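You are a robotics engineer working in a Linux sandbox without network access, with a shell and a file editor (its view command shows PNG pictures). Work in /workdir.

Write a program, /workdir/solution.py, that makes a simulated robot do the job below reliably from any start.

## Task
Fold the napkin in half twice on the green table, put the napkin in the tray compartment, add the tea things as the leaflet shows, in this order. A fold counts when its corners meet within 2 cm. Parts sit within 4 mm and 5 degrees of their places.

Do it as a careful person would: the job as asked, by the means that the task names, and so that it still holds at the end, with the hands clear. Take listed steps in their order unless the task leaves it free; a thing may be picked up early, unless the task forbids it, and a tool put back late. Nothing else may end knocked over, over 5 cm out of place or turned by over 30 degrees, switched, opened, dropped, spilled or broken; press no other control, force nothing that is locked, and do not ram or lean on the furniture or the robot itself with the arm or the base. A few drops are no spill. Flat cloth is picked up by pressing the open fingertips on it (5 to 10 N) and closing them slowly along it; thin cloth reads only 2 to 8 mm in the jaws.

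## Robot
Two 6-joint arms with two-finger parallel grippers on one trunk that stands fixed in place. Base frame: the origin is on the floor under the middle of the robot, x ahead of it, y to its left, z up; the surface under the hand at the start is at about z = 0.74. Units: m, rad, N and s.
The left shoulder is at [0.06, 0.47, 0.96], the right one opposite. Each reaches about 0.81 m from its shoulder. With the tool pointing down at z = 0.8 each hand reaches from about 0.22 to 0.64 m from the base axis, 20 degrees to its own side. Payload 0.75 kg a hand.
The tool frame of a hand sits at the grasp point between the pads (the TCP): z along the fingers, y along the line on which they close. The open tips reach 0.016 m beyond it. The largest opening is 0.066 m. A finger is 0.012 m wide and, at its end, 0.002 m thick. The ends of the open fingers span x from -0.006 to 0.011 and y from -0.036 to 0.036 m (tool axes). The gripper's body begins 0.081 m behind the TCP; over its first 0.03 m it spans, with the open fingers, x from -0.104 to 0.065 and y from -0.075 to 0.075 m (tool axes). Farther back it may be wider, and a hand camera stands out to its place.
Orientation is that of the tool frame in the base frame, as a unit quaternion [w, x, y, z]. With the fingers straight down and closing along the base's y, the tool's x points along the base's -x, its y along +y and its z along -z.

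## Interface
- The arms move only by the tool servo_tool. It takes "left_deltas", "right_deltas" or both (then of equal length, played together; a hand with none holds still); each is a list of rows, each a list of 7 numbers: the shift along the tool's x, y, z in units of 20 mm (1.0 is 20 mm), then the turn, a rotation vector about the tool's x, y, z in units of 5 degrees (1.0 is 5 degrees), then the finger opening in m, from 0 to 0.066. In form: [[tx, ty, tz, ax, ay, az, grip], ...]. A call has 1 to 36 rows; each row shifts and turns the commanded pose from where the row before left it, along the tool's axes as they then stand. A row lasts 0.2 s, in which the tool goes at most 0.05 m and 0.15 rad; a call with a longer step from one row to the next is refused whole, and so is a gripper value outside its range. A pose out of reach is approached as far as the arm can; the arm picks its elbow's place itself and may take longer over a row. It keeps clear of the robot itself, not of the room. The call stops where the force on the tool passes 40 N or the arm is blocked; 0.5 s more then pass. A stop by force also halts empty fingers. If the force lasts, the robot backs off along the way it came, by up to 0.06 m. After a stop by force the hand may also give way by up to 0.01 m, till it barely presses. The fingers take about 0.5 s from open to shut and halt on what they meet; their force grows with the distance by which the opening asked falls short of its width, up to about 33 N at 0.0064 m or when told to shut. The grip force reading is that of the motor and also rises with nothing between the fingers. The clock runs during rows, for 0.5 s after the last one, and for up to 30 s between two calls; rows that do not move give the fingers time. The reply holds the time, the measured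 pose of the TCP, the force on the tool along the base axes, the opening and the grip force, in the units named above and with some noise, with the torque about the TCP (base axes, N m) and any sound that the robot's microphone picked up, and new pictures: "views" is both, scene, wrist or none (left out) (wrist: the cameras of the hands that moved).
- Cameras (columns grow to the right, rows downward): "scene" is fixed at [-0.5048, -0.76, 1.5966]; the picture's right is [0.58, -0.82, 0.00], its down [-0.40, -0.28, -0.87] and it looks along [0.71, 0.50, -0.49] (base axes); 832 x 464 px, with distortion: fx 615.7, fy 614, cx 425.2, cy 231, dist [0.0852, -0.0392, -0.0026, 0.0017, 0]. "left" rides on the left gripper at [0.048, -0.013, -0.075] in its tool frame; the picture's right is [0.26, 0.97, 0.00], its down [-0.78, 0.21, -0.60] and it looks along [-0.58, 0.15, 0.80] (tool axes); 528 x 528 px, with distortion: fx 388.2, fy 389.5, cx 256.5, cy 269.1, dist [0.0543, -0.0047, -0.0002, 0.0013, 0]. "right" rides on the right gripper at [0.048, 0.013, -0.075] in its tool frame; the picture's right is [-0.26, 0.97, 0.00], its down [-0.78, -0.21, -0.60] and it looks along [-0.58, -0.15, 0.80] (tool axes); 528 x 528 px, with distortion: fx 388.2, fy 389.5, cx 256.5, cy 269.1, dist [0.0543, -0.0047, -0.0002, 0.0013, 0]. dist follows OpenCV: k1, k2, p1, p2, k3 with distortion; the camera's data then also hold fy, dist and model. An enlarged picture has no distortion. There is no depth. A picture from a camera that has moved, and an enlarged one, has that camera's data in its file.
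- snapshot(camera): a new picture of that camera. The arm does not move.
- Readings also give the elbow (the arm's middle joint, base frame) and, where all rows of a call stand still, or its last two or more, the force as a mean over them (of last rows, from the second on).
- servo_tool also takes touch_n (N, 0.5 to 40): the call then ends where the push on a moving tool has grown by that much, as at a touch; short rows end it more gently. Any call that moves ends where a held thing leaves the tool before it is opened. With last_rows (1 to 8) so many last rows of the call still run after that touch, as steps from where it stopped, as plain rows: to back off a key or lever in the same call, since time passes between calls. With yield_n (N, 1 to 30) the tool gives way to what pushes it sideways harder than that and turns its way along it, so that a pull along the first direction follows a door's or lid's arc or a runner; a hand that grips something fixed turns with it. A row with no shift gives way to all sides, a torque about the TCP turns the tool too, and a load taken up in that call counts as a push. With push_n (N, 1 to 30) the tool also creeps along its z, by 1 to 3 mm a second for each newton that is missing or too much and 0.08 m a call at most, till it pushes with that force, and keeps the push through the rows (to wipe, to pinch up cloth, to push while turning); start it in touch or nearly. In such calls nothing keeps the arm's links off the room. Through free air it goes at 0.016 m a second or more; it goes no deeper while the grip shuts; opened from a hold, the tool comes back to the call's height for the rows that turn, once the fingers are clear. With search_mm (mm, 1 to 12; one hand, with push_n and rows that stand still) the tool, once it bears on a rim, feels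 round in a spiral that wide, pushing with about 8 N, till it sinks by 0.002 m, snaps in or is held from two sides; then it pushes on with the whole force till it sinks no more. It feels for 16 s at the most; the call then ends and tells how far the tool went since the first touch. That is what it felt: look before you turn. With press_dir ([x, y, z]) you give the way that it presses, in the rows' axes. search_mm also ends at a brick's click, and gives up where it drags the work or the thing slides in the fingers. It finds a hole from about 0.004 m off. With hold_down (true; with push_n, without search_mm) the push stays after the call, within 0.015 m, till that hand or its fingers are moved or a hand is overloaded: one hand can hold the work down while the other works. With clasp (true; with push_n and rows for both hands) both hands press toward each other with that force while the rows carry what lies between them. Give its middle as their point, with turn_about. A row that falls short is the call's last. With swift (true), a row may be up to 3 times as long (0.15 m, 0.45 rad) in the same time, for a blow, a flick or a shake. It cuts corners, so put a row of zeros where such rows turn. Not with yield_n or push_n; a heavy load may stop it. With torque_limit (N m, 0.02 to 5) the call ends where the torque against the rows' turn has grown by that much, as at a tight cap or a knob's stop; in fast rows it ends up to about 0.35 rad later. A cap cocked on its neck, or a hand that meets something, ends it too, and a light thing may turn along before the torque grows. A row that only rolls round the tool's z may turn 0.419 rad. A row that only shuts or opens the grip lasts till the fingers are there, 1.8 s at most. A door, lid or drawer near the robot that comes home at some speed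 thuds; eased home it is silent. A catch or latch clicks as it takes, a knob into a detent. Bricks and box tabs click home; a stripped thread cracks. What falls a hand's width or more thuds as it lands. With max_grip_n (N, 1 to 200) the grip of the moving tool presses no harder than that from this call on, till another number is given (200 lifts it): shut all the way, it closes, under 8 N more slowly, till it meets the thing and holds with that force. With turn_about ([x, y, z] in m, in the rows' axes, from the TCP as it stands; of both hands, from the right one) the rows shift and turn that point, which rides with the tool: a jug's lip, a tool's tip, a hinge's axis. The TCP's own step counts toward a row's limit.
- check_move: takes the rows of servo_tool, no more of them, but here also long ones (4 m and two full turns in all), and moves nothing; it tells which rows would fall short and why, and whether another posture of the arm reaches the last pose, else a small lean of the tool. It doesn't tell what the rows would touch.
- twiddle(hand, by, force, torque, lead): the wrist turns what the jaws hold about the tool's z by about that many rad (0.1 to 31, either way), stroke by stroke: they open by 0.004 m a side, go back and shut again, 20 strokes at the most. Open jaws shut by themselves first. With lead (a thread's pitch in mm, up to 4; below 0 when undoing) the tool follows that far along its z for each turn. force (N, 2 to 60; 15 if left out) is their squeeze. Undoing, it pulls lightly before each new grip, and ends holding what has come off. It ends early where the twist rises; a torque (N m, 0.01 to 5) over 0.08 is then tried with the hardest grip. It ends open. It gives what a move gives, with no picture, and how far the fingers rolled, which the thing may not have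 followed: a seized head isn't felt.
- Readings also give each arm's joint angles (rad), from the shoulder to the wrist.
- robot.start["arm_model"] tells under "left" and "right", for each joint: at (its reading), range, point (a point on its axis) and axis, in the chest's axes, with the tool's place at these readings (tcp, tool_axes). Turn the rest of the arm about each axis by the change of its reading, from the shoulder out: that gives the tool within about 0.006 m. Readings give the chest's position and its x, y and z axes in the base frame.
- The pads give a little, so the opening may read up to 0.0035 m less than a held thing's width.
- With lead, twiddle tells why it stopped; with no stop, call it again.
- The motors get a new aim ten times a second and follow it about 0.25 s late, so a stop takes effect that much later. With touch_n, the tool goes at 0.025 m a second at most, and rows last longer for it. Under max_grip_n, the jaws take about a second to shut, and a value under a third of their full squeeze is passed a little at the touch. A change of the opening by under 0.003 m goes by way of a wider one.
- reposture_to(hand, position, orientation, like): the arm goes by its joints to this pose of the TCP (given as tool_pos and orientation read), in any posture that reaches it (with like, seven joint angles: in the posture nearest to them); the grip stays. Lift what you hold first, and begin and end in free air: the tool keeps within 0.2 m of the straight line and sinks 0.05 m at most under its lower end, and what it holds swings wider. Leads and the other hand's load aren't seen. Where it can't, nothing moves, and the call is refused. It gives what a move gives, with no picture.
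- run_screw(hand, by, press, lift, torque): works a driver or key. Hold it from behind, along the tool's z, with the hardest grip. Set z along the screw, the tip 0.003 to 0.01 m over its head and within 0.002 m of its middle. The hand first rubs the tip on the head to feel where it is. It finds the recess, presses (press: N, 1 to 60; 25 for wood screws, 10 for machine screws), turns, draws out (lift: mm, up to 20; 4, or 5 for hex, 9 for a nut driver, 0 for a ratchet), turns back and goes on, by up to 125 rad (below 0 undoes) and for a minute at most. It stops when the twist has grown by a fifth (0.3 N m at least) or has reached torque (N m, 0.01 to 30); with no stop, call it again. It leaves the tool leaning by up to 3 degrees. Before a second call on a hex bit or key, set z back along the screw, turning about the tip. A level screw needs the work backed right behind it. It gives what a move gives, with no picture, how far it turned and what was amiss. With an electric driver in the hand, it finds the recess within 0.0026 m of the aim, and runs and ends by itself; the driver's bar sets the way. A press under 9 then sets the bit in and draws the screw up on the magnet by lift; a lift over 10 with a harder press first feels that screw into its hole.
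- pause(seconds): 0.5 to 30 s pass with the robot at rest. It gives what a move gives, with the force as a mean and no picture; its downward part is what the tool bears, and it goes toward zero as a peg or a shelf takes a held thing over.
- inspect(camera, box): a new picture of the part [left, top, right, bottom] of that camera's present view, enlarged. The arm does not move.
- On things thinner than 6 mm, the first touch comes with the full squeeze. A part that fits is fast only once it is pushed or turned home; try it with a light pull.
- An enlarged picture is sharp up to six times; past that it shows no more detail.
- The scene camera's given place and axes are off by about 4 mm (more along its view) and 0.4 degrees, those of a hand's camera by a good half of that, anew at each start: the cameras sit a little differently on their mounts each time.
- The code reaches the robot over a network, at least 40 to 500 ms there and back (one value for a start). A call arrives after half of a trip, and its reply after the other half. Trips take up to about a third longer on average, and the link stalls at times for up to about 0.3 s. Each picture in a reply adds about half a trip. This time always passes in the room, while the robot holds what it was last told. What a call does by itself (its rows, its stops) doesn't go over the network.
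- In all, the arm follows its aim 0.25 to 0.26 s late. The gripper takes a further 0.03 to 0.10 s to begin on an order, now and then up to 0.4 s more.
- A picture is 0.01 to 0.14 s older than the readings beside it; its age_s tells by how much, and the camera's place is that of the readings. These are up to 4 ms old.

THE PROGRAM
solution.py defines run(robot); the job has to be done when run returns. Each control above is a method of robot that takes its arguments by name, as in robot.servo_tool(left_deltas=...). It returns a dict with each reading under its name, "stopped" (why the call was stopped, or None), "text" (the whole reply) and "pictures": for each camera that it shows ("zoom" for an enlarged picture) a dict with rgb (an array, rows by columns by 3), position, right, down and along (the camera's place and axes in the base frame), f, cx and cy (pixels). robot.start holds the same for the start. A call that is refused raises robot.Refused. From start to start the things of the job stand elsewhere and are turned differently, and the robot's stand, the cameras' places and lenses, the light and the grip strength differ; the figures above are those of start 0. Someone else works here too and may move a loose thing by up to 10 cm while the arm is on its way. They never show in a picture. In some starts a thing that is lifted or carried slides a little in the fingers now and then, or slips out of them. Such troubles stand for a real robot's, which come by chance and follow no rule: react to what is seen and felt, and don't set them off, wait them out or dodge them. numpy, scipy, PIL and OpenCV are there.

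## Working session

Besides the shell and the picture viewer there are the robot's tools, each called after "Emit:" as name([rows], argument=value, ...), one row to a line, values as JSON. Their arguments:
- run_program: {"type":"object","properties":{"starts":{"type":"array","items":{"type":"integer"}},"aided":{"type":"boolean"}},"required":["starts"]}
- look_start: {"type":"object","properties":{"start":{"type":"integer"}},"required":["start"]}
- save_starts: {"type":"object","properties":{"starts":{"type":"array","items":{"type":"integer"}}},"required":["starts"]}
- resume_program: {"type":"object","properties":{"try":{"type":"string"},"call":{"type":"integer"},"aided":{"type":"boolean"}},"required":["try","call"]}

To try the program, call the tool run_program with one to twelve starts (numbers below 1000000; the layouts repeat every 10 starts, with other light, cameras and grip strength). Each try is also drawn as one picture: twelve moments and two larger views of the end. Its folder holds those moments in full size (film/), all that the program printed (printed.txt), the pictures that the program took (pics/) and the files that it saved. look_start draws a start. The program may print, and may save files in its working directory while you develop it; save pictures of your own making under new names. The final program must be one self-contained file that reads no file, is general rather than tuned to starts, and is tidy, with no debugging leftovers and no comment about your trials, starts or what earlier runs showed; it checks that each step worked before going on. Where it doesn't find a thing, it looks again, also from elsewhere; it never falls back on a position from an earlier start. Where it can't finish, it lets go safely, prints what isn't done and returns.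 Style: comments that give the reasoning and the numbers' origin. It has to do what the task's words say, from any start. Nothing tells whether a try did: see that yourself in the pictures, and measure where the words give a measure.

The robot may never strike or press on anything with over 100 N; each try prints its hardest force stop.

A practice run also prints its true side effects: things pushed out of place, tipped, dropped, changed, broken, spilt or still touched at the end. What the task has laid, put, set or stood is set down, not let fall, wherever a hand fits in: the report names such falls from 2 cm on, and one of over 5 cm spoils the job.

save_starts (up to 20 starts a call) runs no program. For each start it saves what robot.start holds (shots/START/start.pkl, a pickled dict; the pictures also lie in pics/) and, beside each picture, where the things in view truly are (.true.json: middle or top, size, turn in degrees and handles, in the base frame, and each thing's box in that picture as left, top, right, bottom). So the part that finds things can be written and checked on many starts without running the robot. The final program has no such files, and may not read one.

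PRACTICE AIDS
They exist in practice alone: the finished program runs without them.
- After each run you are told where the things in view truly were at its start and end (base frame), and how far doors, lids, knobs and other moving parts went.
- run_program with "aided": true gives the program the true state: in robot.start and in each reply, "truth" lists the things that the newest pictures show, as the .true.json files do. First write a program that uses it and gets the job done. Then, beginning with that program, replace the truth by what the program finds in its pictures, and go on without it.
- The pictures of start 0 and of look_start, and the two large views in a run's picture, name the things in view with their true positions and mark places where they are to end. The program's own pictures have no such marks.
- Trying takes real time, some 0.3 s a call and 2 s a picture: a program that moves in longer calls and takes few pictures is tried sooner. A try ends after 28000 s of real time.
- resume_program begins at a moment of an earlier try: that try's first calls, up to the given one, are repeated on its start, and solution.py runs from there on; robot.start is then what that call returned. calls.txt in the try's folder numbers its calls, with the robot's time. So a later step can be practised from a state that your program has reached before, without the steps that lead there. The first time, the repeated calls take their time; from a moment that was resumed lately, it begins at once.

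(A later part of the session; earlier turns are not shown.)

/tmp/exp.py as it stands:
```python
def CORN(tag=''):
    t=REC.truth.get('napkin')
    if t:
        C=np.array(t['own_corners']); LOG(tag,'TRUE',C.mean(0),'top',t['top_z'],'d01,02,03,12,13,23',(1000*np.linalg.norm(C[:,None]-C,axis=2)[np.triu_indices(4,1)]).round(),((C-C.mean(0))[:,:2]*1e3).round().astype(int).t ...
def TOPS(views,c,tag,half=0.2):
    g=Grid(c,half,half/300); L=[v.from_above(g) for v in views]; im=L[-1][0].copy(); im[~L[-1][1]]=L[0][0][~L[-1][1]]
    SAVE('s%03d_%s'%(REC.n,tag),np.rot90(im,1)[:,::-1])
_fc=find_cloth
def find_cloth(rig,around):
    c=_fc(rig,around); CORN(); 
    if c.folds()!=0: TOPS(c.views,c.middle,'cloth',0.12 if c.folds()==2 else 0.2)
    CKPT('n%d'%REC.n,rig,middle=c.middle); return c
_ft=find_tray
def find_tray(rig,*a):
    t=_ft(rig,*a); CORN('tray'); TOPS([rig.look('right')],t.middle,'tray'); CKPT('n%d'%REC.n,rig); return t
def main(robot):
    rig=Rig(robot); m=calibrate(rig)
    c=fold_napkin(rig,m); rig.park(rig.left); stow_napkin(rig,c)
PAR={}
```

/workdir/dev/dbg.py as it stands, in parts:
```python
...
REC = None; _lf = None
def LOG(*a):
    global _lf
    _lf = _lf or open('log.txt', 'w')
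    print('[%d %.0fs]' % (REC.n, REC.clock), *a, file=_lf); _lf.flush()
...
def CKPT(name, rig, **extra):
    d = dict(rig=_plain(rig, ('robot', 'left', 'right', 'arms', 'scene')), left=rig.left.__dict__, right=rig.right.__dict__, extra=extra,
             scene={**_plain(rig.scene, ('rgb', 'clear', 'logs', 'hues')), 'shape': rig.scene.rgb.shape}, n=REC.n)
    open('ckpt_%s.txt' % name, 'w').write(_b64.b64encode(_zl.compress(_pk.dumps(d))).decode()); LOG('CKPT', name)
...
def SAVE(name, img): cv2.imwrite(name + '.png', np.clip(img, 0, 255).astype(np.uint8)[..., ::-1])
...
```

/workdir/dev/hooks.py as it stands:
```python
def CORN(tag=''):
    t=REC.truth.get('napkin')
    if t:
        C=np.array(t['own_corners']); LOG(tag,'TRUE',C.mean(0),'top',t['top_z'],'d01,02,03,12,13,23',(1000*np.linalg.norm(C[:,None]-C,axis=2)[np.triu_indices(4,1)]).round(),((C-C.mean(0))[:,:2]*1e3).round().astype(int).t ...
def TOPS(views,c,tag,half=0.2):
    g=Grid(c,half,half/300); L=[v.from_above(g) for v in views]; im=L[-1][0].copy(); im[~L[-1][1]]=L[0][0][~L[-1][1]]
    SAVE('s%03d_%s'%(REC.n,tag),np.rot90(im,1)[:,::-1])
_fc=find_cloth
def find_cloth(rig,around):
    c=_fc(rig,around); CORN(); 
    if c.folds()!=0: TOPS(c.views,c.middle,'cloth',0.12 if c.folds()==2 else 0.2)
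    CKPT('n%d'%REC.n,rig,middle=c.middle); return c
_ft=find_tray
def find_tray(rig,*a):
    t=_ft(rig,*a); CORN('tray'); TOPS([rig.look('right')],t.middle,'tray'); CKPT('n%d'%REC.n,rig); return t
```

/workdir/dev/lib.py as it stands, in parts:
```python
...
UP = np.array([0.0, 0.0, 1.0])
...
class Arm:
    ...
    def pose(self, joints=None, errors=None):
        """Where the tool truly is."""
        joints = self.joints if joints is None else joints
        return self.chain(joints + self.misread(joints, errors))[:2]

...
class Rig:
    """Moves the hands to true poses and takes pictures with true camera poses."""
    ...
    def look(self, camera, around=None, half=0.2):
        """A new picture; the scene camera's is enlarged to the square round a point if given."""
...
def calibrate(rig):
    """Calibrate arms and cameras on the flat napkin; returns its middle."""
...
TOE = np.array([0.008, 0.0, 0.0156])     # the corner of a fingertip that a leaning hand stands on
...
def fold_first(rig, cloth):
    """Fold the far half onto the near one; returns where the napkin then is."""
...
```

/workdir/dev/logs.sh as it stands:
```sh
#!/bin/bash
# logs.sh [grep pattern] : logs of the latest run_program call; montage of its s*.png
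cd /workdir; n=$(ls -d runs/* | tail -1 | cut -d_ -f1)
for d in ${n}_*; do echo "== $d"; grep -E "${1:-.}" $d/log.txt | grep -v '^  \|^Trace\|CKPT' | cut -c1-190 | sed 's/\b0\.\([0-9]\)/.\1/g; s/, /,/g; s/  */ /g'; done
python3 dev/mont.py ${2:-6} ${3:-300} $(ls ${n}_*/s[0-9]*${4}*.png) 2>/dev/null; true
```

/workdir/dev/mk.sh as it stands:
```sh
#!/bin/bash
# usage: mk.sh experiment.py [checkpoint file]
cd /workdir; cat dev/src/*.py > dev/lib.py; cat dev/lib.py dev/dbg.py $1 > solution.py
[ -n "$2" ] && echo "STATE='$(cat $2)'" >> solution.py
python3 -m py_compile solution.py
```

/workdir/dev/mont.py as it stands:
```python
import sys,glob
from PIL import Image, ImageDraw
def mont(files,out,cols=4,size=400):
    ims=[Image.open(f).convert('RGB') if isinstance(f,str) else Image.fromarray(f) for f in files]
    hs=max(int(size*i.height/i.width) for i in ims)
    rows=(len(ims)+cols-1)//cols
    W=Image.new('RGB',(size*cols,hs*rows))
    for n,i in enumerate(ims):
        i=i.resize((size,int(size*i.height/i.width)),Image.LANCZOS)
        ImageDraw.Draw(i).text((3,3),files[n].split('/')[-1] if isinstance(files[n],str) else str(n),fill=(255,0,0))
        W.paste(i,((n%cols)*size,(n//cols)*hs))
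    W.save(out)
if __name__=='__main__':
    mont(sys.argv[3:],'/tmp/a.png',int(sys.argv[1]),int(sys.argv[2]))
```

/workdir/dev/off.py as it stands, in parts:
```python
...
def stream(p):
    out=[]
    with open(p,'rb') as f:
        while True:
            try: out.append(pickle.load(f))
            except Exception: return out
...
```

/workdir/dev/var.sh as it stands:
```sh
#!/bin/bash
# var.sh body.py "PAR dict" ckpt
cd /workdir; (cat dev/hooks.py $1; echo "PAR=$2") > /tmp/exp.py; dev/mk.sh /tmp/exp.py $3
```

```bash
cd /workdir; dev/logs.sh
```

```text
== runs/025_start10
[25 33s] TRUE [.474 .0397 .74 ] top .74 d01,02,03,12,13,23 [319. 452. 319. 319. 452. 320.] [[-168,151],[-151,-168],[168,-152],[151,168]]
[25 33s] cloth [.4764 .044 .7412] 3.3665 .3217 .3211 .9953 0
[29 37s] likeness .9867
[34 49s] pinch [(.0023,3.4),(.0016,26.3)]
[36 54s] up [(.002,2.4),(.0016,25.7)]
[37 58s] down [(.002,3.4),(.0016,26.2)]
[42 65s] TRUE [.4427 .0098 .7405] top .757 d01,02,03,12,13,23 [321. 317. 4. 10. 324. 320.] [[-13,158],[7,-162],[16,-158],[-11,161]]
[42 65s] cloth [.3758 .0068 .7412] 5.5275 .1494 .3226 .9692 1
[48 75s] likeness .9832
[53 88s] pinch [(.0023,5.5),(.0027,3.1)]
[55 94s] up [(.0023,4.7),(.002,25.9)]
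[56 98s] down [(.0023,5.0),(.002,26.4)]
[63 111s] TRUE [.4265 .0855 .7407] top .763 d01,02,03,12,13,23 [ 5. 20. 7. 17. 8. 15.] [[-6,5],[-6,0],[11,-7],[1,4]]
[63 111s] cloth [.3712 .0164 .7412] 7.8153 .152 .1374 .9319 2
[66 118s] tray TRUE [.4265 .0855 .7407] top .763 d01,02,03,12,13,23 [ 5. 20. 7. 17. 8. 15.] [[-6,5],[-6,0],[11,-7],[1,4]]
[69 122s] likeness .8984
[73 127s] ridge .002 26.0
[74 134s] down .002 26.4
[78 140s] tray TRUE [ .4783 -.24 .7468] top .767 d01,02,03,12,13,23 [ 9. 12. 7. 21. 16. 6.] [[-2,1],[-10,5],[9,-4],[4,-2]]
[79 140s] real time 572.8667526245117 cpu 11.727289635
== runs/025_start11
[25 35s] TRUE [.474 .0397 .74 ] top .74 d01,02,03,12,13,23 [319. 452. 319. 319. 452. 320.] [[-168,151],[-151,-168],[168,-152],[151,168]]
[25 35s] cloth [.4752 .041 .7401] 2.9108 .3222 .322 .9966 0
[29 39s] likeness .9795
[34 52s] pinch [(.0015,33.1),(.0021,3.4)]
[36 57s] up [(.0015,32.9),(.0015,32.9)]
[37 62s] down [(.0015,33.3),(.0015,34.2)]
[42 68s] TRUE [.4448 .0058 .7405] top .756 d01,02,03,12,13,23 [319. 320. 4. 5. 320. 320.] [[-10,159],[5,-160],[10,-160],[-6,160]]
[42 68s] cloth [.3776 .0023 .7401] 3.9182 .1487 .3212 .974 1
[48 79s] likeness .9492
[53 92s] pinch [(.0024,12.9),(.0024,8.3)]
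[55 98s] up [(.0024,13.1),(.0024,7.6)]
[56 103s] down [(.0024,13.8),(.0024,8.3)]
[63 120s] TRUE [.4387 .0685 .7445] top .764 d01,02,03,12,13,23 [19. 22. 15. 20. 30. 29.] [[3,7],[-14,-2],[1,-15],[9,8]]
[63 120s] cloth [.3775 .0074 .7401] 1.4688 .1506 .1359 .9691 2
[66 127s] tray TRUE [.4387 .0685 .7445] top .764 d01,02,03,12,13,23 [19. 22. 15. 20. 30. 29.] [[3,7],[-14,-2],[1,-15],[9,8]]
[69 131s] likeness .911
[73 136s] ridge .0018 33.3
[74 142s] down .0018 33.0
[78 148s] tray TRUE [ .4845 -.2447 .7475] top .768 d01,02,03,12,13,23 [21. 11. 13. 11. 31. 23.] [[6,0],[-14,5],[-3,6],[13,-10]]
[79 148s] real time 610.2928574085236 cpu 11.749567018
== runs/025_start12
[25 35s] TRUE [.474 .0397 .74 ] top .74 d01,02,03,12,13,23 [319. 452. 319. 319. 452. 320.] [[-168,151],[-151,-168],[168,-152],[151,168]]
[25 35s] cloth [.4765 .0396 .7418] 2.7525 .3216 .321 .9971 0
[29 39s] likeness .9863
[34 52s] pinch [(.002,4.9),(.0016,32.7)]
[36 57s] up [(.002,3.9),(.0016,33.1)]
[37 62s] down [(.002,5.1),(.0016,32.8)]
[42 67s] TRUE [.4265 .0025 .7438] top .755 d01,02,03,12,13,23 [317. 319. 13. 15. 317. 320.] [[2,158],[-10,-158],[6,-160],[3,160]]
[42 67s] cloth [.3714 .0008 .7418] 1.302 .1382 .3166 .966 1
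[48 78s] likeness .8612
[53 91s] pinch [(.0023,11.8),(.0023,14.9)]
[55 97s] up [(.0023,12.2),(.0023,14.6)]
[56 101s] down [(.0023,12.3),(.0023,15.3)]
[63 118s] TRUE [.4308 .0595 .7628] top .779 d01,02,03,12,13,23 [43. 37. 7. 38. 47. 35.] [[3,14],[-20,-5],[6,-22],[10,12]]
[63 118s] cloth [.3779 .003 .7418] .0 .144 .136 .9182 2
[66 125s] tray TRUE [.4308 .0595 .7628] top .779 d01,02,03,12,13,23 [43. 37. 7. 38. 47. 35.] [[3,14],[-20,-5],[6,-22],[10,12]]
[69 129s] likeness .7744
[73 134s] ridge .0016 33.2
[74 140s] down .0016 32.8
[78 146s] tray TRUE [ .4752 -.2568 .7632] top .782 d01,02,03,12,13,23 [34. 23. 12. 34. 42. 25.] [[9,7],[-23,2],[3,-15],[12,7]]
[79 146s] real time 593.3926503658295 cpu 11.919958697
== runs/025_start13
[25 40s] TRUE [.474 .0397 .74 ] top .74 d01,02,03,12,13,23 [319. 452. 319. 319. 452. 320.] [[-168,151],[-151,-168],[168,-152],[151,168]]
[25 40s] cloth [.4734 .0413 .7413] 3.4064 .3225 .3216 .9962 0
[29 45s] likeness .9734
[34 54s] pinch [(.0015,31.4),(.0017,31.3)]
[36 60s] up [(.0015,30.9),(.0017,31.2)]
[37 65s] down [(.0015,30.8),(.0017,30.9)]
[42 72s] TRUE [.448 .0048 .7405] top .764 d01,02,03,12,13,23 [321. 322. 4. 9. 318. 319.] [[-6,161],[12,-159],[3,-161],[-9,158]]
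[42 72s] cloth [.3776 .003 .7413] 2.663 .1511 .322 .9649 1
[48 84s] likeness .9704
[53 98s] pinch [(.0021,9.6),(.0023,4.7)]
[55 104s] up [(.0021,9.7),(.0023,4.6)]
[56 109s] down [(.0021,9.9),(.0023,4.9)]
[63 122s] TRUE [.4402 .083 .7412] top .768 d01,02,03,12,13,23 [11. 10. 4. 5. 9. 6.] [[0,6],[4,-4],[-1,-4],[-2,2]]
[63 122s] cloth [.3735 .0105 .7413] 4.6669 .1494 .147 .9222 2
[66 129s] tray TRUE [.4402 .083 .7412] top .768 d01,02,03,12,13,23 [11. 10. 4. 5. 9. 6.] [[0,6],[4,-4],[-1,-4],[-2,2]]
[69 133s] likeness .9744
[73 139s] ridge .0017 31.5
[74 145s] down .0017 31.6
[78 152s] tray TRUE [ .4785 -.2338 .747 ] top .774 d01,02,03,12,13,23 [11. 13. 15. 6. 9. 4.] [[-3,9],[5,1],[1,-3],[-1,-6]]
[79 152s] real time 584.165057182312 cpu 11.562161045
== runs/025_start16
[25 37s] TRUE [.474 .0397 .74 ] top .74 d01,02,03,12,13,23 [319. 452. 319. 319. 452. 320.] [[-168,151],[-151,-168],[168,-152],[151,168]]
[25 37s] cloth [.4737 .0383 .7409] 2.663 .3219 .3211 .9953 0
[29 42s] likeness .9821
[34 54s] pinch [(.0017,33.1),(.0019,5.2)]
[36 59s] up [(.0017,32.8),(.0019,5.2)]
[37 64s] down [(.0017,32.7),(.0019,4.7)]
[42 71s] TRUE [.445 .0137 .7405] top .759 d01,02,03,12,13,23 [320. 318. 2. 6. 322. 320.] [[-16,158],[13,-161],[18,-158],[-15,160]]
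[42 71s] cloth [.3756 .0065 .7409] 4.9697 .1478 .3222 .9739 1
[48 82s] likeness .9783
[53 100s] pinch [(.0022,10.1),(.0026,5.3)]
[55 106s] up [(.0022,9.7),(.0024,4.4)]
[56 111s] down [(.0022,10.1),(.0024,3.6)]
[63 124s] TRUE [.4363 .0843 .7428] top .767 d01,02,03,12,13,23 [16. 4. 4. 13. 17. 5.] [[5,-1],[-10,5],[1,-2],[5,-1]]
[63 124s] cloth [.3716 .0107 .7409] 3.8141 .1519 .1459 .9057 2
[66 131s] tray TRUE [.4363 .0843 .7428] top .767 d01,02,03,12,13,23 [16. 4. 4. 13. 17. 5.] [[5,-1],[-10,5],[1,-2],[5,-1]]
[69 136s] likeness .9659
[74 142s] ridge .0017 32.5
[75 148s] down .0017 33.5
[79 155s] tray TRUE [ .486 -.2335 .7475] top .772 d01,02,03,12,13,23 [17. 12. 21. 27. 36. 9.] [[0,5],[-15,12],[5,-6],[10,-13]]
[80 155s] real time 652.7917058467865 cpu 11.866375273
== runs/025_start18
[25 36s] TRUE [.524 .0397 .74 ] top .74 d01,02,03,12,13,23 [319. 452. 319. 319. 452. 320.] [[-168,151],[-151,-168],[168,-152],[151,168]]
[25 36s] cloth [.5251 .037 .7416] 2.7263 .3214 .3211 .9968 0
[29 40s] likeness .9697
[35 55s] pinch [(.0025,5.6),(.0017,8.6)]
[37 60s] up [(.0019,3.6),(.0017,8.4)]
[38 65s] down [(.0019,3.8),(.0017,8.4)]
[43 71s] TRUE [.4563 .0035 .7482] top .77 d01,02,03,12,13,23 [320. 326. 44. 8. 293. 298.] [[-8,168],[17,-150],[13,-156],[-21,138]]
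[43 71s] cloth [.3946 .0036 .7416] 3.1151 .1408 .3266 .9625 1
[49 82s] likeness .9624
[54 95s] pinch [(.0023,11.0),(.0032,6.5)]
[56 101s] up [(.0023,10.6),(.003,5.3)]
[57 105s] down [(.0023,11.1),(.003,5.8)]
[64 119s] TRUE [.4495 .0722 .7497] top .785 d01,02,03,12,13,23 [12. 33. 52. 22. 48. 43.] [[-2,19],[6,9],[8,-13],[-12,-14]]
[64 119s] cloth [.396 .0114 .7416] 4.514 .1337 .1474 .8806 2
[67 126s] tray TRUE [.4495 .0722 .7497] top .785 d01,02,03,12,13,23 [12. 33. 52. 22. 48. 43.] [[-2,19],[6,9],[8,-13],[-12,-14]]
[70 130s] likeness .9064
[74 134s] ridge .0017 31.9
[75 141s] down .0017 31.7
[79 148s] tray TRUE [ .5178 -.25 .7542] top .785 d01,02,03,12,13,23 [11. 3. 48. 8. 44. 48.] [[-2,11],[5,3],[1,10],[-5,-24]]
[80 148s] real time 586.4992220401764 cpu 11.713720423
```

View /tmp/a.png

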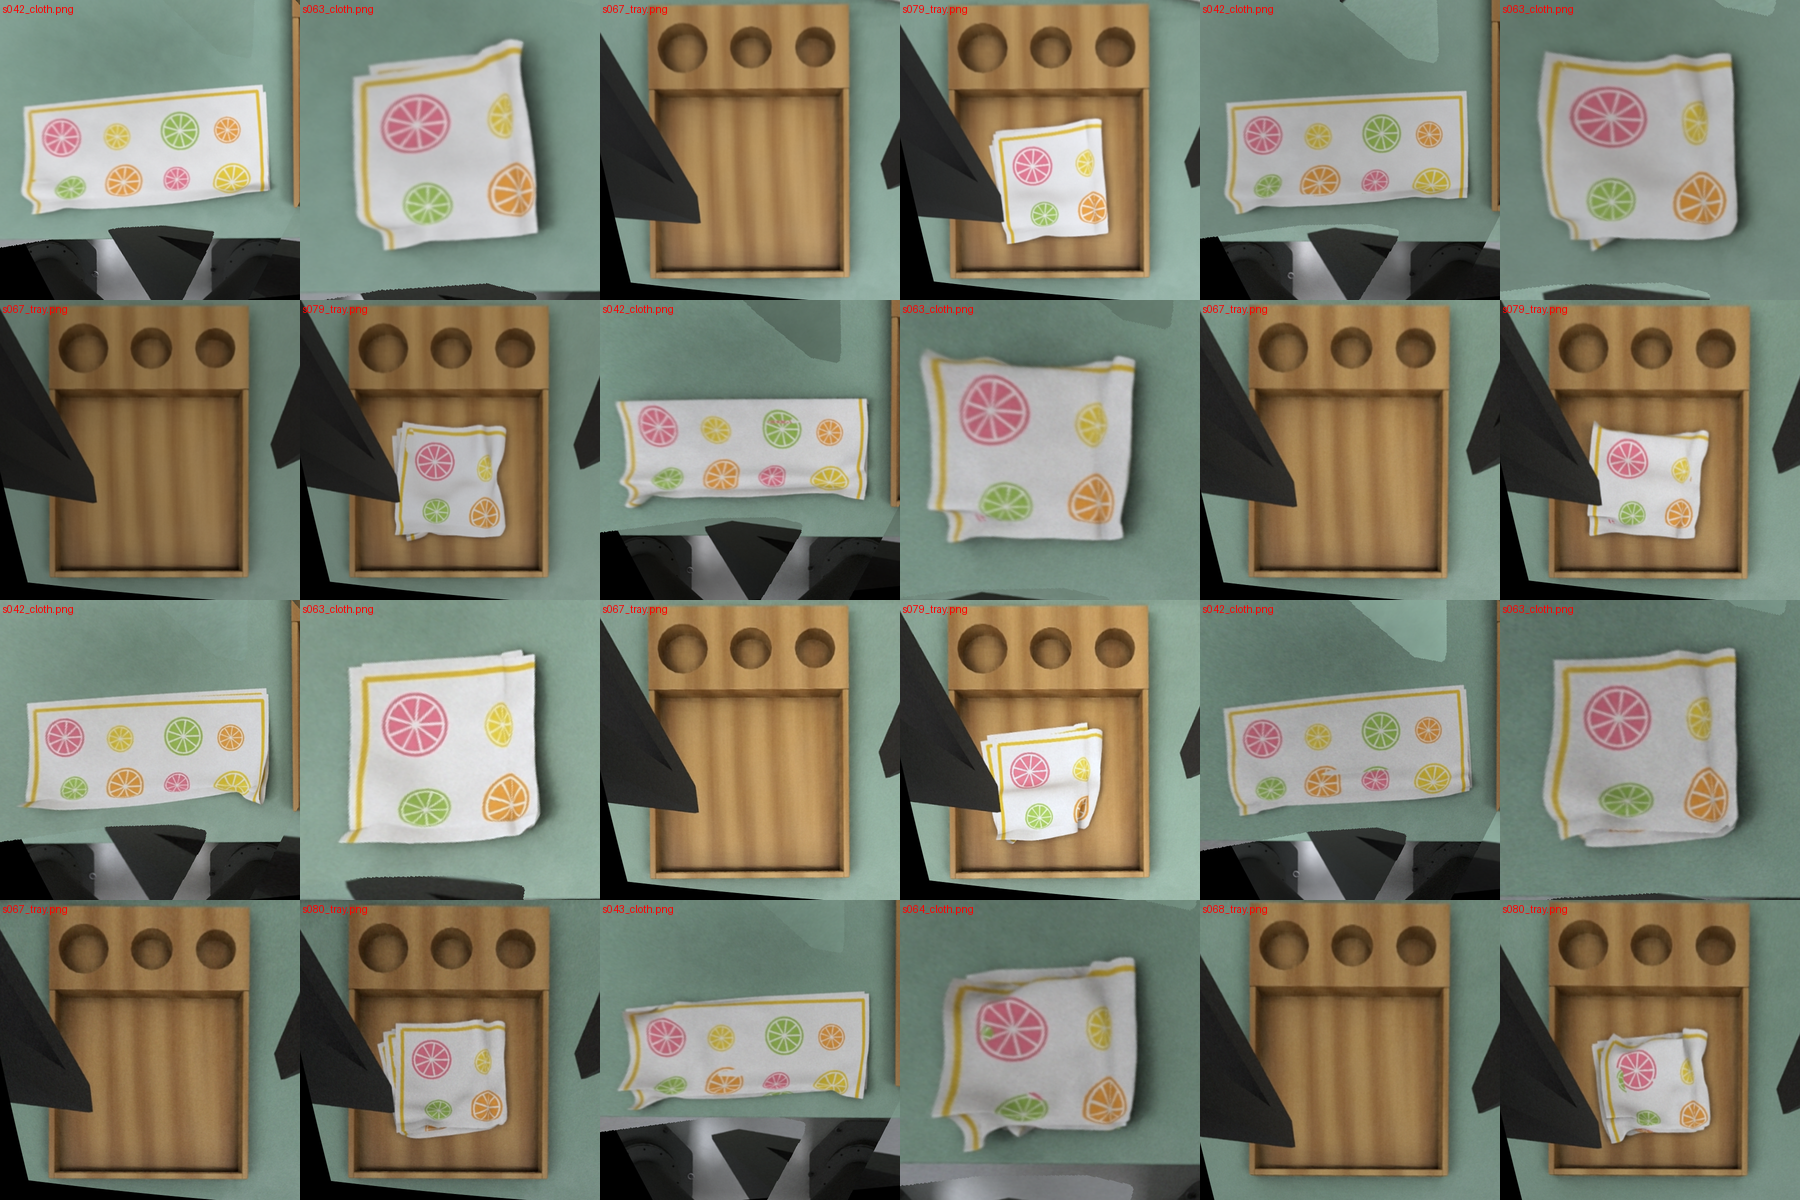

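```bash
cd /workdir; cat >> dev/hooks.py <<'E'
def WATCH(rig,tag,c,hands=('left',),scene=True):
    if scene: SAVE('s%03d_%s'%(REC.n,tag),rig.look('scene',np.array(c)+UP*0.04,0.17).rgb)
    for h in hands: SAVE('s%03d_%s'%(REC.n,tag+h[0]),rig.look(h).rgb)
    C=np.array(REC.truth['napkin']['own_corners']); T=np.array([a.pose()[0]+a.pose()[1]@TOE for a in (rig.left,rig.right)])
    LOG(tag,'tips',((T-[0,0,.74])*1e3).round().astype(int).tolist(),'C',((C-[0,0,.74])*1e3).round().astype(int).tolist())
E
cat > dev/e19b.py <<'E'
def main(robot):
    rig=Rig(robot); m=calibrate(rig); _go=rig.go
    def go(paths,speed=0.15,**k):
        if speed in (0.06,0.07):
            for i in range(len(paths[rig.left])):
                _go({a:[p[i]] for a,p in paths.items()},speed,**k); WATCH(rig,'w',m-[0.04,0.03,0],('left',))
        else: _go(paths,speed,**k)
    rig.go=go
    c=find_cloth(rig,m); find_cloth(rig,fold_first(rig,c))
E
dev/var.sh dev/e19b.py "{}"
```

```text
(no output)
```

Emit:
run_program(starts=[12,13,18], aided=true)

```text
start 12: the program ran to its end; ended at 35 s after 25 calls; force stops 0; side effects: none; picture: runs/026_start12/film.png
truly, at the start (base frame, m): napkin middle [0.474, 0.04, 0.74], its own corners [[0.306, 0.191, 0.74], [0.323, -0.128, 0.74], [0.642, -0.112, 0.74], [0.625, 0.208, 0.74]], 100% lying open; green table top [0.614, 0.0, 0.74], turned -90.0 degrees; tray compartment top [0.418, -0.315, 0.746], turned -90.0 degrees; pink tea beaker middle [0.648, 0.398, 0.785], turned -102.0 degrees; steel tea strainer middle [0.432, 0.388, 0.773], turned -56.0 degrees; panda lid middle [0.322, 0.419, 0.759], turned -69.0 degrees; green tea caddy middle [0.679, 0.177, 0.771], turned -85.0 degrees; yellow sugar pot middle [0.558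, 0.32, 0.766], turned -127.0 degrees; yellow sugar lid middle [0.328, 0.297, 0.755], turned -123.0 degrees; pink sticker tin middle [0.384, 1.035, 0.748], turned -6.0 degrees; bamboo tea tray middle [0.466, -0.315, 0.752], turned -90.0 degrees; yellow crayon pack middle [0.524, 1.03, 0.748], turned 5.0 degrees
truly, at the end (base frame, m): napkin middle [0.474, 0.04, 0.74], its own corners [[0.306, 0.191, 0.74], [0.323, -0.128, 0.74], [0.642, -0.112, 0.74], [0.625, 0.208, 0.74]], 100% lying open; green table top [0.614, 0.0, 0.74], turned -90.0 degrees; tray compartment top [0.418, -0.315, 0.746], turned -90.0 degrees; pink tea beaker middle [0.648, 0.398, 0.785], turned -102.0 degrees; steel tea strainer middle [0.432, 0.388, 0.773], turned -56.0 degrees; panda lid middle [0.322, 0.419, 0.759], turned -69.0 degrees; green tea caddy middle [0.679, 0.177, 0.771], turned -85.0 degrees; yellow sugar pot middle [0.558, 0.32, 0.766], turned -127.0 degrees; yellow sugar lid middle [0.328, 0.297, 0.755], turned -123.0 degrees; bamboo tea tray middle [0.466, -0.315, 0.752], turned -90.0 degrees
', name)
                                                                      ~~~~~~~~~^^^
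AttributeError: Can't get local object 'main.<locals>.go'

start 13: the program ran to its end; ended at 42 s after 25 calls; force stops 0; side effects: none; picture: runs/026_start13/film.png
truly, at the start (base frame, m): napkin middle [0.474, 0.04, 0.74], its own corners [[0.306, 0.191, 0.74], [0.323, -0.128, 0.74], [0.642, -0.112, 0.74], [0.625, 0.208, 0.74]], 100% lying open; green table top [0.614, 0.0, 0.74], turned -90.0 degrees; tray compartment top [0.418, -0.315, 0.746], turned -90.0 degrees; pink tea beaker middle [0.556, 0.407, 0.785], turned -96.0 degrees; steel tea strainer middle [0.455, 0.405, 0.773], turned -81.0 degrees; panda lid middle [0.361, 0.439, 0.759], turned -78.0 degrees; green tea caddy middle [0.702, 0.286, 0.771], turned -100.0 degrees; yellow sugar pot middle [0.455, 0.327, 0.766], turned -74.0 degrees; yellow sugar lid middle [0.329, 0.306, 0.755], turned -61.0 degrees; pink sticker tin middle [0.384, 1.035, 0.748], turned -6.0 degrees; bamboo tea tray middle [0.466, -0.315, 0.752], turned -90.0 degrees; yellow crayon pack middle [0.524, 1.03, 0.748], turned 5.0 degrees
truly, at the end (base frame, m): napkin middle [0.474, 0.04, 0.74], its own corners [[0.306, 0.191, 0.74], [0.323, -0.128, 0.74], [0.642, -0.112, 0.74], [0.625, 0.208, 0.74]], 100% lying open; green table top [0.614, 0.0, 0.74], turned -90.0 degrees; tray compartment top [0.418, -0.315, 0.746], turned -90.0 degrees; pink tea beaker middle [0.556, 0.407, 0.785], turned -96.0 degrees; steel tea strainer middle [0.455, 0.405, 0.773], turned -81.0 degrees; panda lid middle [0.361, 0.439, 0.759], turned -78.0 degrees; green tea caddy middle [0.702, 0.286, 0.771], turned -100.0 degrees; yellow sugar pot middle [0.455, 0.327, 0.766], turned -74.0 degrees; yellow sugar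 lid middle [0.329, 0.306, 0.755], turned -61.0 degrees; bamboo tea tray middle [0.466, -0.315, 0.752], turned -90.0 degrees
', name)
                                                                      ~~~~~~~~~^^^
AttributeError: Can't get local object 'main.<locals>.go'

start 18: the program ran to its end; ended at 36 s after 25 calls; force stops 0; side effects: none; picture: runs/026_start18/film.png
truly, at the start (base frame, m): napkin middle [0.524, 0.04, 0.74], its own corners [[0.356, 0.191, 0.74], [0.373, -0.128, 0.74], [0.692, -0.112, 0.74], [0.675, 0.208, 0.74]], 100% lying open; green table top [0.664, 0.0, 0.74], turned -90.0 degrees; pink tea beaker middle [0.713, 0.334, 0.785], turned -111.0 degrees; steel tea strainer middle [0.618, 0.33, 0.773], turned -75.0 degrees; panda lid middle [0.391, 0.447, 0.759], turned -68.0 degrees; green tea caddy middle [0.643, 0.245, 0.771], turned -85.0 degrees; yellow sugar pot middle [0.53, 0.33, 0.766], turned -115.0 degrees; yellow sugar lid middle [0.438, 0.332, 0.755], turned -86.0 degrees; pink sticker tin middle [0.434, 1.035, 0.748], turned -6.0 degrees; bamboo tea tray middle [0.516, -0.315, 0.752], turned -90.0 degrees
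truly, at the end (base frame, m): napkin middle [0.524, 0.04, 0.74], its own corners [[0.356, 0.191, 0.74], [0.373, -0.128, 0.74], [0.692, -0.112, 0.74], [0.675, 0.208, 0.74]], 100% lying open; green table top [0.664, 0.0, 0.74], turned -90.0 degrees; tray compartment top [0.468, -0.315, 0.746], turned -90.0 degrees; pink tea beaker middle [0.713, 0.334, 0.785], turned -111.0 degrees; steel tea strainer middle [0.618, 0.33, 0.773], turned -75.0 degrees; panda lid middle [0.391, 0.447, 0.759], turned -68.0 degrees; green tea caddy middle [0.643, 0.245, 0.771], turned -85.0 degrees; yellow sugar pot middle [0.53, 0.33, 0.766], turned -115.0 degrees; yellow sugar lid middle [0.438, 0.332, 0.755], turned -86.0 degrees; bamboo tea tray middle [0.516, -0.315, 0.752], turned -90.0 degrees; tea tray leaflet middle [0.824, -0.258, 0.873], turned -90.0 degrees
', name)
                                                                      ~~~~~~~~~^^^
AttributeError: Can't get local object 'main.<locals>.go'
```

```bash
cd /workdir; dev/logs.sh 'tips|TRUE|real' 6 300 _w
```

```text
== runs/026_start12
[25 35s] TRUE [.474 .0397 .74 ] top .74 d01,02,03,12,13,23 [319. 452. 319. 319. 452. 320.] [[-168,151],[-151,-168],[168,-152],[151,168]]
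[25 35s] real time 53.549489974975586 cpu 8.886196896
== runs/026_start13
[25 41s] TRUE [.474 .0397 .74 ] top .74 d01,02,03,12,13,23 [319. 452. 319. 319. 452. 320.] [[-168,151],[-151,-168],[168,-152],[151,168]]
[25 41s] real time 59.05145001411438 cpu 9.581807324
== runs/026_start18
[25 36s] TRUE [.524 .0397 .74 ] top .74 d01,02,03,12,13,23 [319. 452. 319. 319. 452. 320.] [[-168,151],[-151,-168],[168,-152],[151,168]]
[25 36s] real time 51.90358757972717 cpu 8.725321488ls: cannot access 'runs/026_*/s[0-9]*_w*.png': No such file or directory
```

View /tmp/a.png

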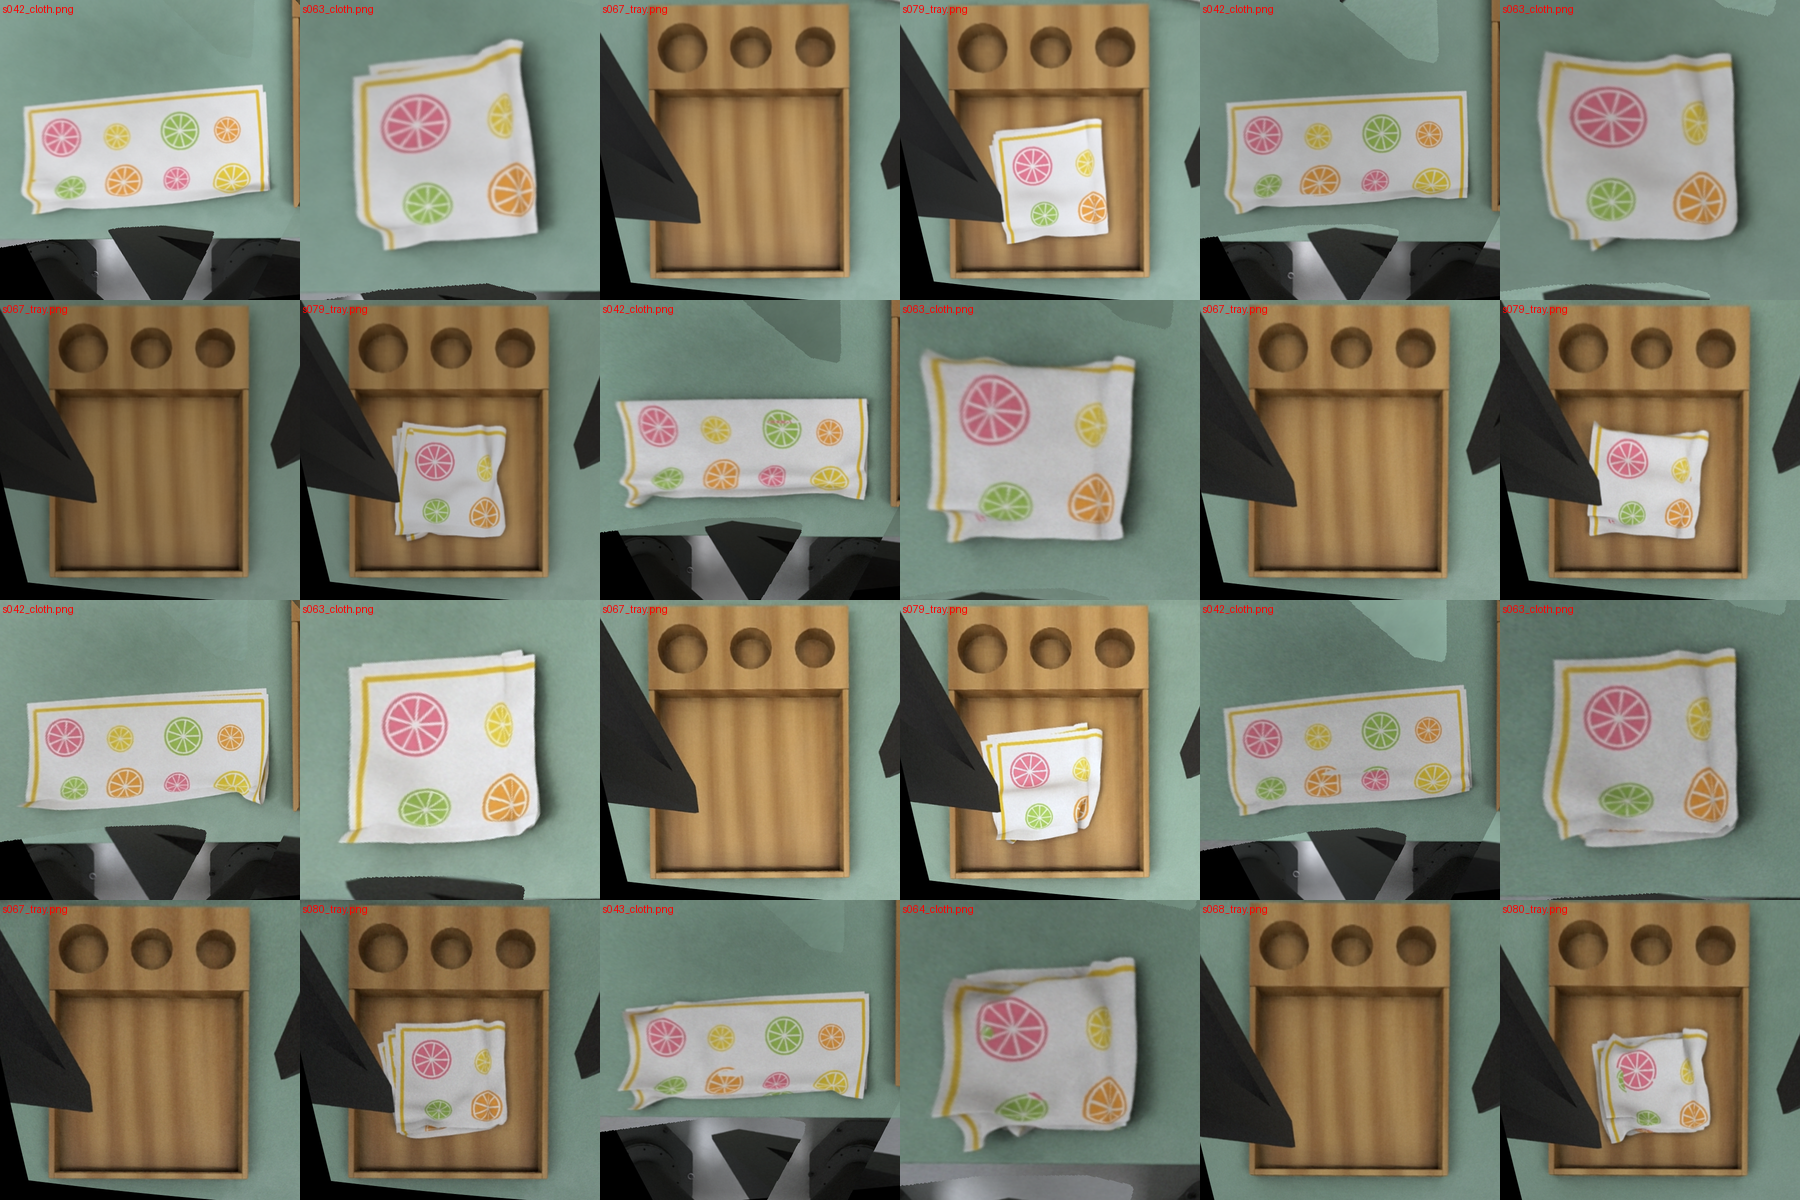

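```bash
cd /workdir; sed -i "s/('robot', 'left', 'right', 'arms', 'scene')/('robot', 'left', 'right', 'arms', 'scene', 'go')/" dev/dbg.py; sed -i 's#^cd /workdir; n=#rm -f /tmp/a.png; cd /workdir; n=#' dev/logs.sh; dev/var.sh dev/e19b.py "{}"; cat > /tmp/w.py <<'E'
exec(open('/workdir/dev/off.py').read())
for s in (12,18):
  C=stream(f'runs/025_start{s}/calls.pkl')
  for n in range(34,40):
    print(s,n,[t['own_corners'] for t in C[n][2].get('truth') or [] if t['name']=='napkin'])
E
python3 /tmp/w.py; python3 -c "import mujoco"; which gcc cc g++ clang
```

```text
12 34 [[[0.338, 0.194, 0.74], [0.355, -0.126, 0.74], [0.614, -0.112, 0.74], [0.592, 0.208, 0.74]]]
12 35 [[[0.337, 0.193, 0.74], [0.356, -0.126, 0.74], [0.616, -0.11, 0.74], [0.592, 0.209, 0.74]]]
12 36 [[[0.427, 0.155, 0.761], [0.452, -0.159, 0.762], [0.49, -0.154, 0.76], [0.467, 0.156, 0.756]]]
12 37 [[[0.427, 0.161, 0.754], [0.417, -0.155, 0.74], [0.432, -0.158, 0.74], [0.428, 0.162, 0.742]]]
12 38 [[[0.428, 0.161, 0.754], [0.417, -0.155, 0.74], [0.432, -0.158, 0.74], [0.429, 0.162, 0.741]]]
12 39 [[[0.428, 0.161, 0.754], [0.417, -0.155, 0.74], [0.432, -0.158, 0.74], [0.429, 0.162, 0.741]]]
18 34 [[[0.356, 0.191, 0.74], [0.372, -0.128, 0.74], [0.692, -0.112, 0.74], [0.676, 0.207, 0.74]]]
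18 35 [[[0.388, 0.197, 0.74], [0.399, -0.123, 0.74], [0.66, -0.114, 0.74], [0.641, 0.206, 0.74]]]
18 36 [[[0.388, 0.197, 0.74], [0.402, -0.123, 0.74], [0.66, -0.112, 0.74], [0.639, 0.207, 0.74]]]
18 37 [[[0.454, 0.165, 0.767], [0.474, -0.149, 0.755], [0.507, -0.158, 0.766], [0.5, 0.156, 0.764]]]
18 38 [[[0.449, 0.172, 0.74], [0.473, -0.147, 0.74], [0.47, -0.153, 0.742], [0.436, 0.142, 0.769]]]
18 39 [[[0.448, 0.172, 0.74], [0.473, -0.147, 0.74], [0.469, -0.153, 0.743], [0.435, 0.142, 0.77]]]which: no gcc in (/usr/local/sbin:/usr/local/bin:/usr/sbin:/usr/bin:/sbin:/bin)
which: no cc in (/usr/local/sbin:/usr/local/bin:/usr/sbin:/usr/bin:/sbin:/bin)
which: no g++ in (/usr/local/sbin:/usr/local/bin:/usr/sbin:/usr/bin:/sbin:/bin)
which: no clang in (/usr/local/sbin:/usr/local/bin:/usr/sbin:/usr/bin:/sbin:/bin)
```

Emit:
run_program(starts=[12,18], aided=true)

```text
start 12: the program ran to its end; ended at 73 s after 58 calls; force stops 0; side effects: none; picture: runs/027_start12/film.png
truly, at the start (base frame, m): napkin middle [0.474, 0.04, 0.74], its own corners [[0.306, 0.191, 0.74], [0.323, -0.128, 0.74], [0.642, -0.112, 0.74], [0.625, 0.208, 0.74]], 100% lying open; green table top [0.614, 0.0, 0.74], turned -90.0 degrees; tray compartment top [0.418, -0.315, 0.746], turned -90.0 degrees; pink tea beaker middle [0.648, 0.398, 0.785], turned -102.0 degrees; steel tea strainer middle [0.432, 0.388, 0.773], turned -56.0 degrees; panda lid middle [0.322, 0.419, 0.759], turned -69.0 degrees; green tea caddy middle [0.679, 0.177, 0.771], turned -85.0 degrees; yellow sugar pot middle [0.558, 0.32, 0.766], turned -127.0 degrees; yellow sugar lid middle [0.328, 0.297, 0.755], turned -123.0 degrees; pink sticker tin middle [0.384, 1.035, 0.748], turned -6.0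 degrees; bamboo tea tray middle [0.466, -0.315, 0.752], turned -90.0 degrees; yellow crayon pack middle [0.524, 1.03, 0.748], turned 5.0 degrees
truly, at the end (base frame, m): napkin middle [0.366, 0.003, 0.742], its own corners [[0.421, 0.169, 0.74], [0.445, -0.15, 0.74], [0.451, -0.152, 0.741], [0.432, 0.167, 0.742]], 45% lying open; green table top [0.614, 0.0, 0.74], turned -90.0 degrees; tray compartment top [0.418, -0.315, 0.746], turned -90.0 degrees; pink tea beaker middle [0.648, 0.398, 0.785], turned -102.0 degrees; steel tea strainer middle [0.432, 0.388, 0.773], turned -56.0 degrees; panda lid middle [0.322, 0.419, 0.759], turned -69.0 degrees; green tea caddy middle [0.679, 0.177, 0.771], turned -85.0 degrees; yellow sugar pot middle [0.558, 0.32, 0.766], turned -127.0 degrees; yellow sugar lid middle [0.328, 0.297, 0.755], turned -123.0 degrees; bamboo tea tray middle [0.466, -0.315, 0.752], turned -90.0 degrees

start 18: the program ran to its end; ended at 76 s after 58 calls; force stops 0; side effects: none; picture: runs/027_start18/film.png
truly, at the start (base frame, m): napkin middle [0.524, 0.04, 0.74], its own corners [[0.356, 0.191, 0.74], [0.373, -0.128, 0.74], [0.692, -0.112, 0.74], [0.675, 0.208, 0.74]], 100% lying open; green table top [0.664, 0.0, 0.74], turned -90.0 degrees; pink tea beaker middle [0.713, 0.334, 0.785], turned -111.0 degrees; steel tea strainer middle [0.618, 0.33, 0.773], turned -75.0 degrees; panda lid middle [0.391, 0.447, 0.759], turned -68.0 degrees; green tea caddy middle [0.643, 0.245, 0.771], turned -85.0 degrees; yellow sugar pot middle [0.53, 0.33, 0.766], turned -115.0 degrees; yellow sugar lid middle [0.438, 0.332, 0.755], turned -86.0 degrees; pink sticker tin middle [0.434, 1.035, 0.748], turned -6.0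 degrees; bamboo tea tray middle [0.516, -0.315, 0.752], turned -90.0 degrees
truly, at the end (base frame, m): napkin middle [0.389, 0.004, 0.745], its own corners [[0.424, 0.164, 0.74], [0.469, -0.149, 0.74], [0.473, -0.152, 0.74], [0.455, 0.164, 0.74]], 46% lying open; green table top [0.664, 0.0, 0.74], turned -90.0 degrees; tray compartment top [0.468, -0.315, 0.746], turned -90.0 degrees; pink tea beaker middle [0.713, 0.334, 0.785], turned -111.0 degrees; steel tea strainer middle [0.618, 0.33, 0.773], turned -75.0 degrees; panda lid middle [0.391, 0.447, 0.759], turned -68.0 degrees; green tea caddy middle [0.643, 0.245, 0.771], turned -85.0 degrees; yellow sugar pot middle [0.53, 0.33, 0.766], turned -115.0 degrees; yellow sugar lid middle [0.438, 0.332, 0.755], turned -86.0 degrees; bamboo tea tray middle [0.516, -0.315, 0.752], turned -90.0 degrees
```

```bash
cd /workdir; dev/logs.sh 'tips|TRUE|real' 6 300 _w
```

```text
== runs/027_start12
[25 35s] TRUE [.474 .0397 .74 ] top .74 d01,02,03,12,13,23 [319. 452. 319. 319. 452. 320.] [[-168,151],[-151,-168],[168,-152],[151,168]]
[38 56s] w tips [[469,156,77],[480,-74,82]] C [[389,198,0],[404,-121,0],[563,-115,0],[546,204,0]]
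[41 58s] w tips [[459,115,151],[472,-116,150]] C [[440,161,28],[462,-152,17],[501,-154,21],[475,156,21]]
[44 60s] w tips [[435,114,130],[445,-116,129]] C [[418,161,7],[449,-154,0],[471,-157,0],[451,156,0]]
[47 62s] w tips [[390,115,85],[400,-116,85]] C [[426,165,0],[449,-154,0],[468,-154,0],[439,164,2]]
[50 65s] w tips [[341,115,43],[349,-114,42]] C [[429,167,0],[448,-152,0],[465,-153,0],[441,166,2]]
[53 67s] w tips [[310,114,10],[321,-115,9]] C [[421,168,0],[446,-150,0],[452,-152,1],[432,167,2]]
[58 73s] TRUE [.4372 .0085 .7408] top .765 d01,02,03,12,13,23 [320. 322. 11. 6. 317. 320.] [[-16,160],[8,-158],[14,-160],[-5,158]]
[58 73s] real time 184.56699872016907 cpu 10.570824928
== runs/027_start18
[25 36s] TRUE [.524 .0397 .74 ] top .74 d01,02,03,12,13,23 [319. 452. 319. 319. 452. 320.] [[-168,151],[-151,-168],[168,-152],[151,168]]
[38 56s] w tips [[520,152,79],[529,-77,83]] C [[433,194,0],[458,-125,0],[616,-117,0],[601,203,0]]
[41 59s] w tips [[479,116,152],[494,-115,152]] C [[445,157,26],[491,-149,18],[507,-154,16],[486,162,20]]
[44 61s] w tips [[456,115,130],[466,-116,130]] C [[425,157,4],[474,-153,0],[492,-154,0],[464,163,1]]
[47 64s] w tips [[413,115,83],[422,-116,83]] C [[419,147,2],[482,-150,0],[493,-152,0],[487,162,0]]
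[50 66s] w tips [[361,115,43],[373,-117,44]] C [[422,154,0],[478,-149,0],[490,-151,1],[476,161,0]]
[53 68s] w tips [[332,115,11],[339,-115,10]] C [[424,163,0],[469,-149,0],[475,-151,1],[457,163,0]]
[58 76s] TRUE [.4553 .0068 .74 ] top .761 d01,02,03,12,13,23 [316. 320. 31. 5. 313. 317.] [[-31,157],[14,-156],[18,-159],[0,157]]
[58 76s] real time 208.79639506340027 cpu 10.668218953
```

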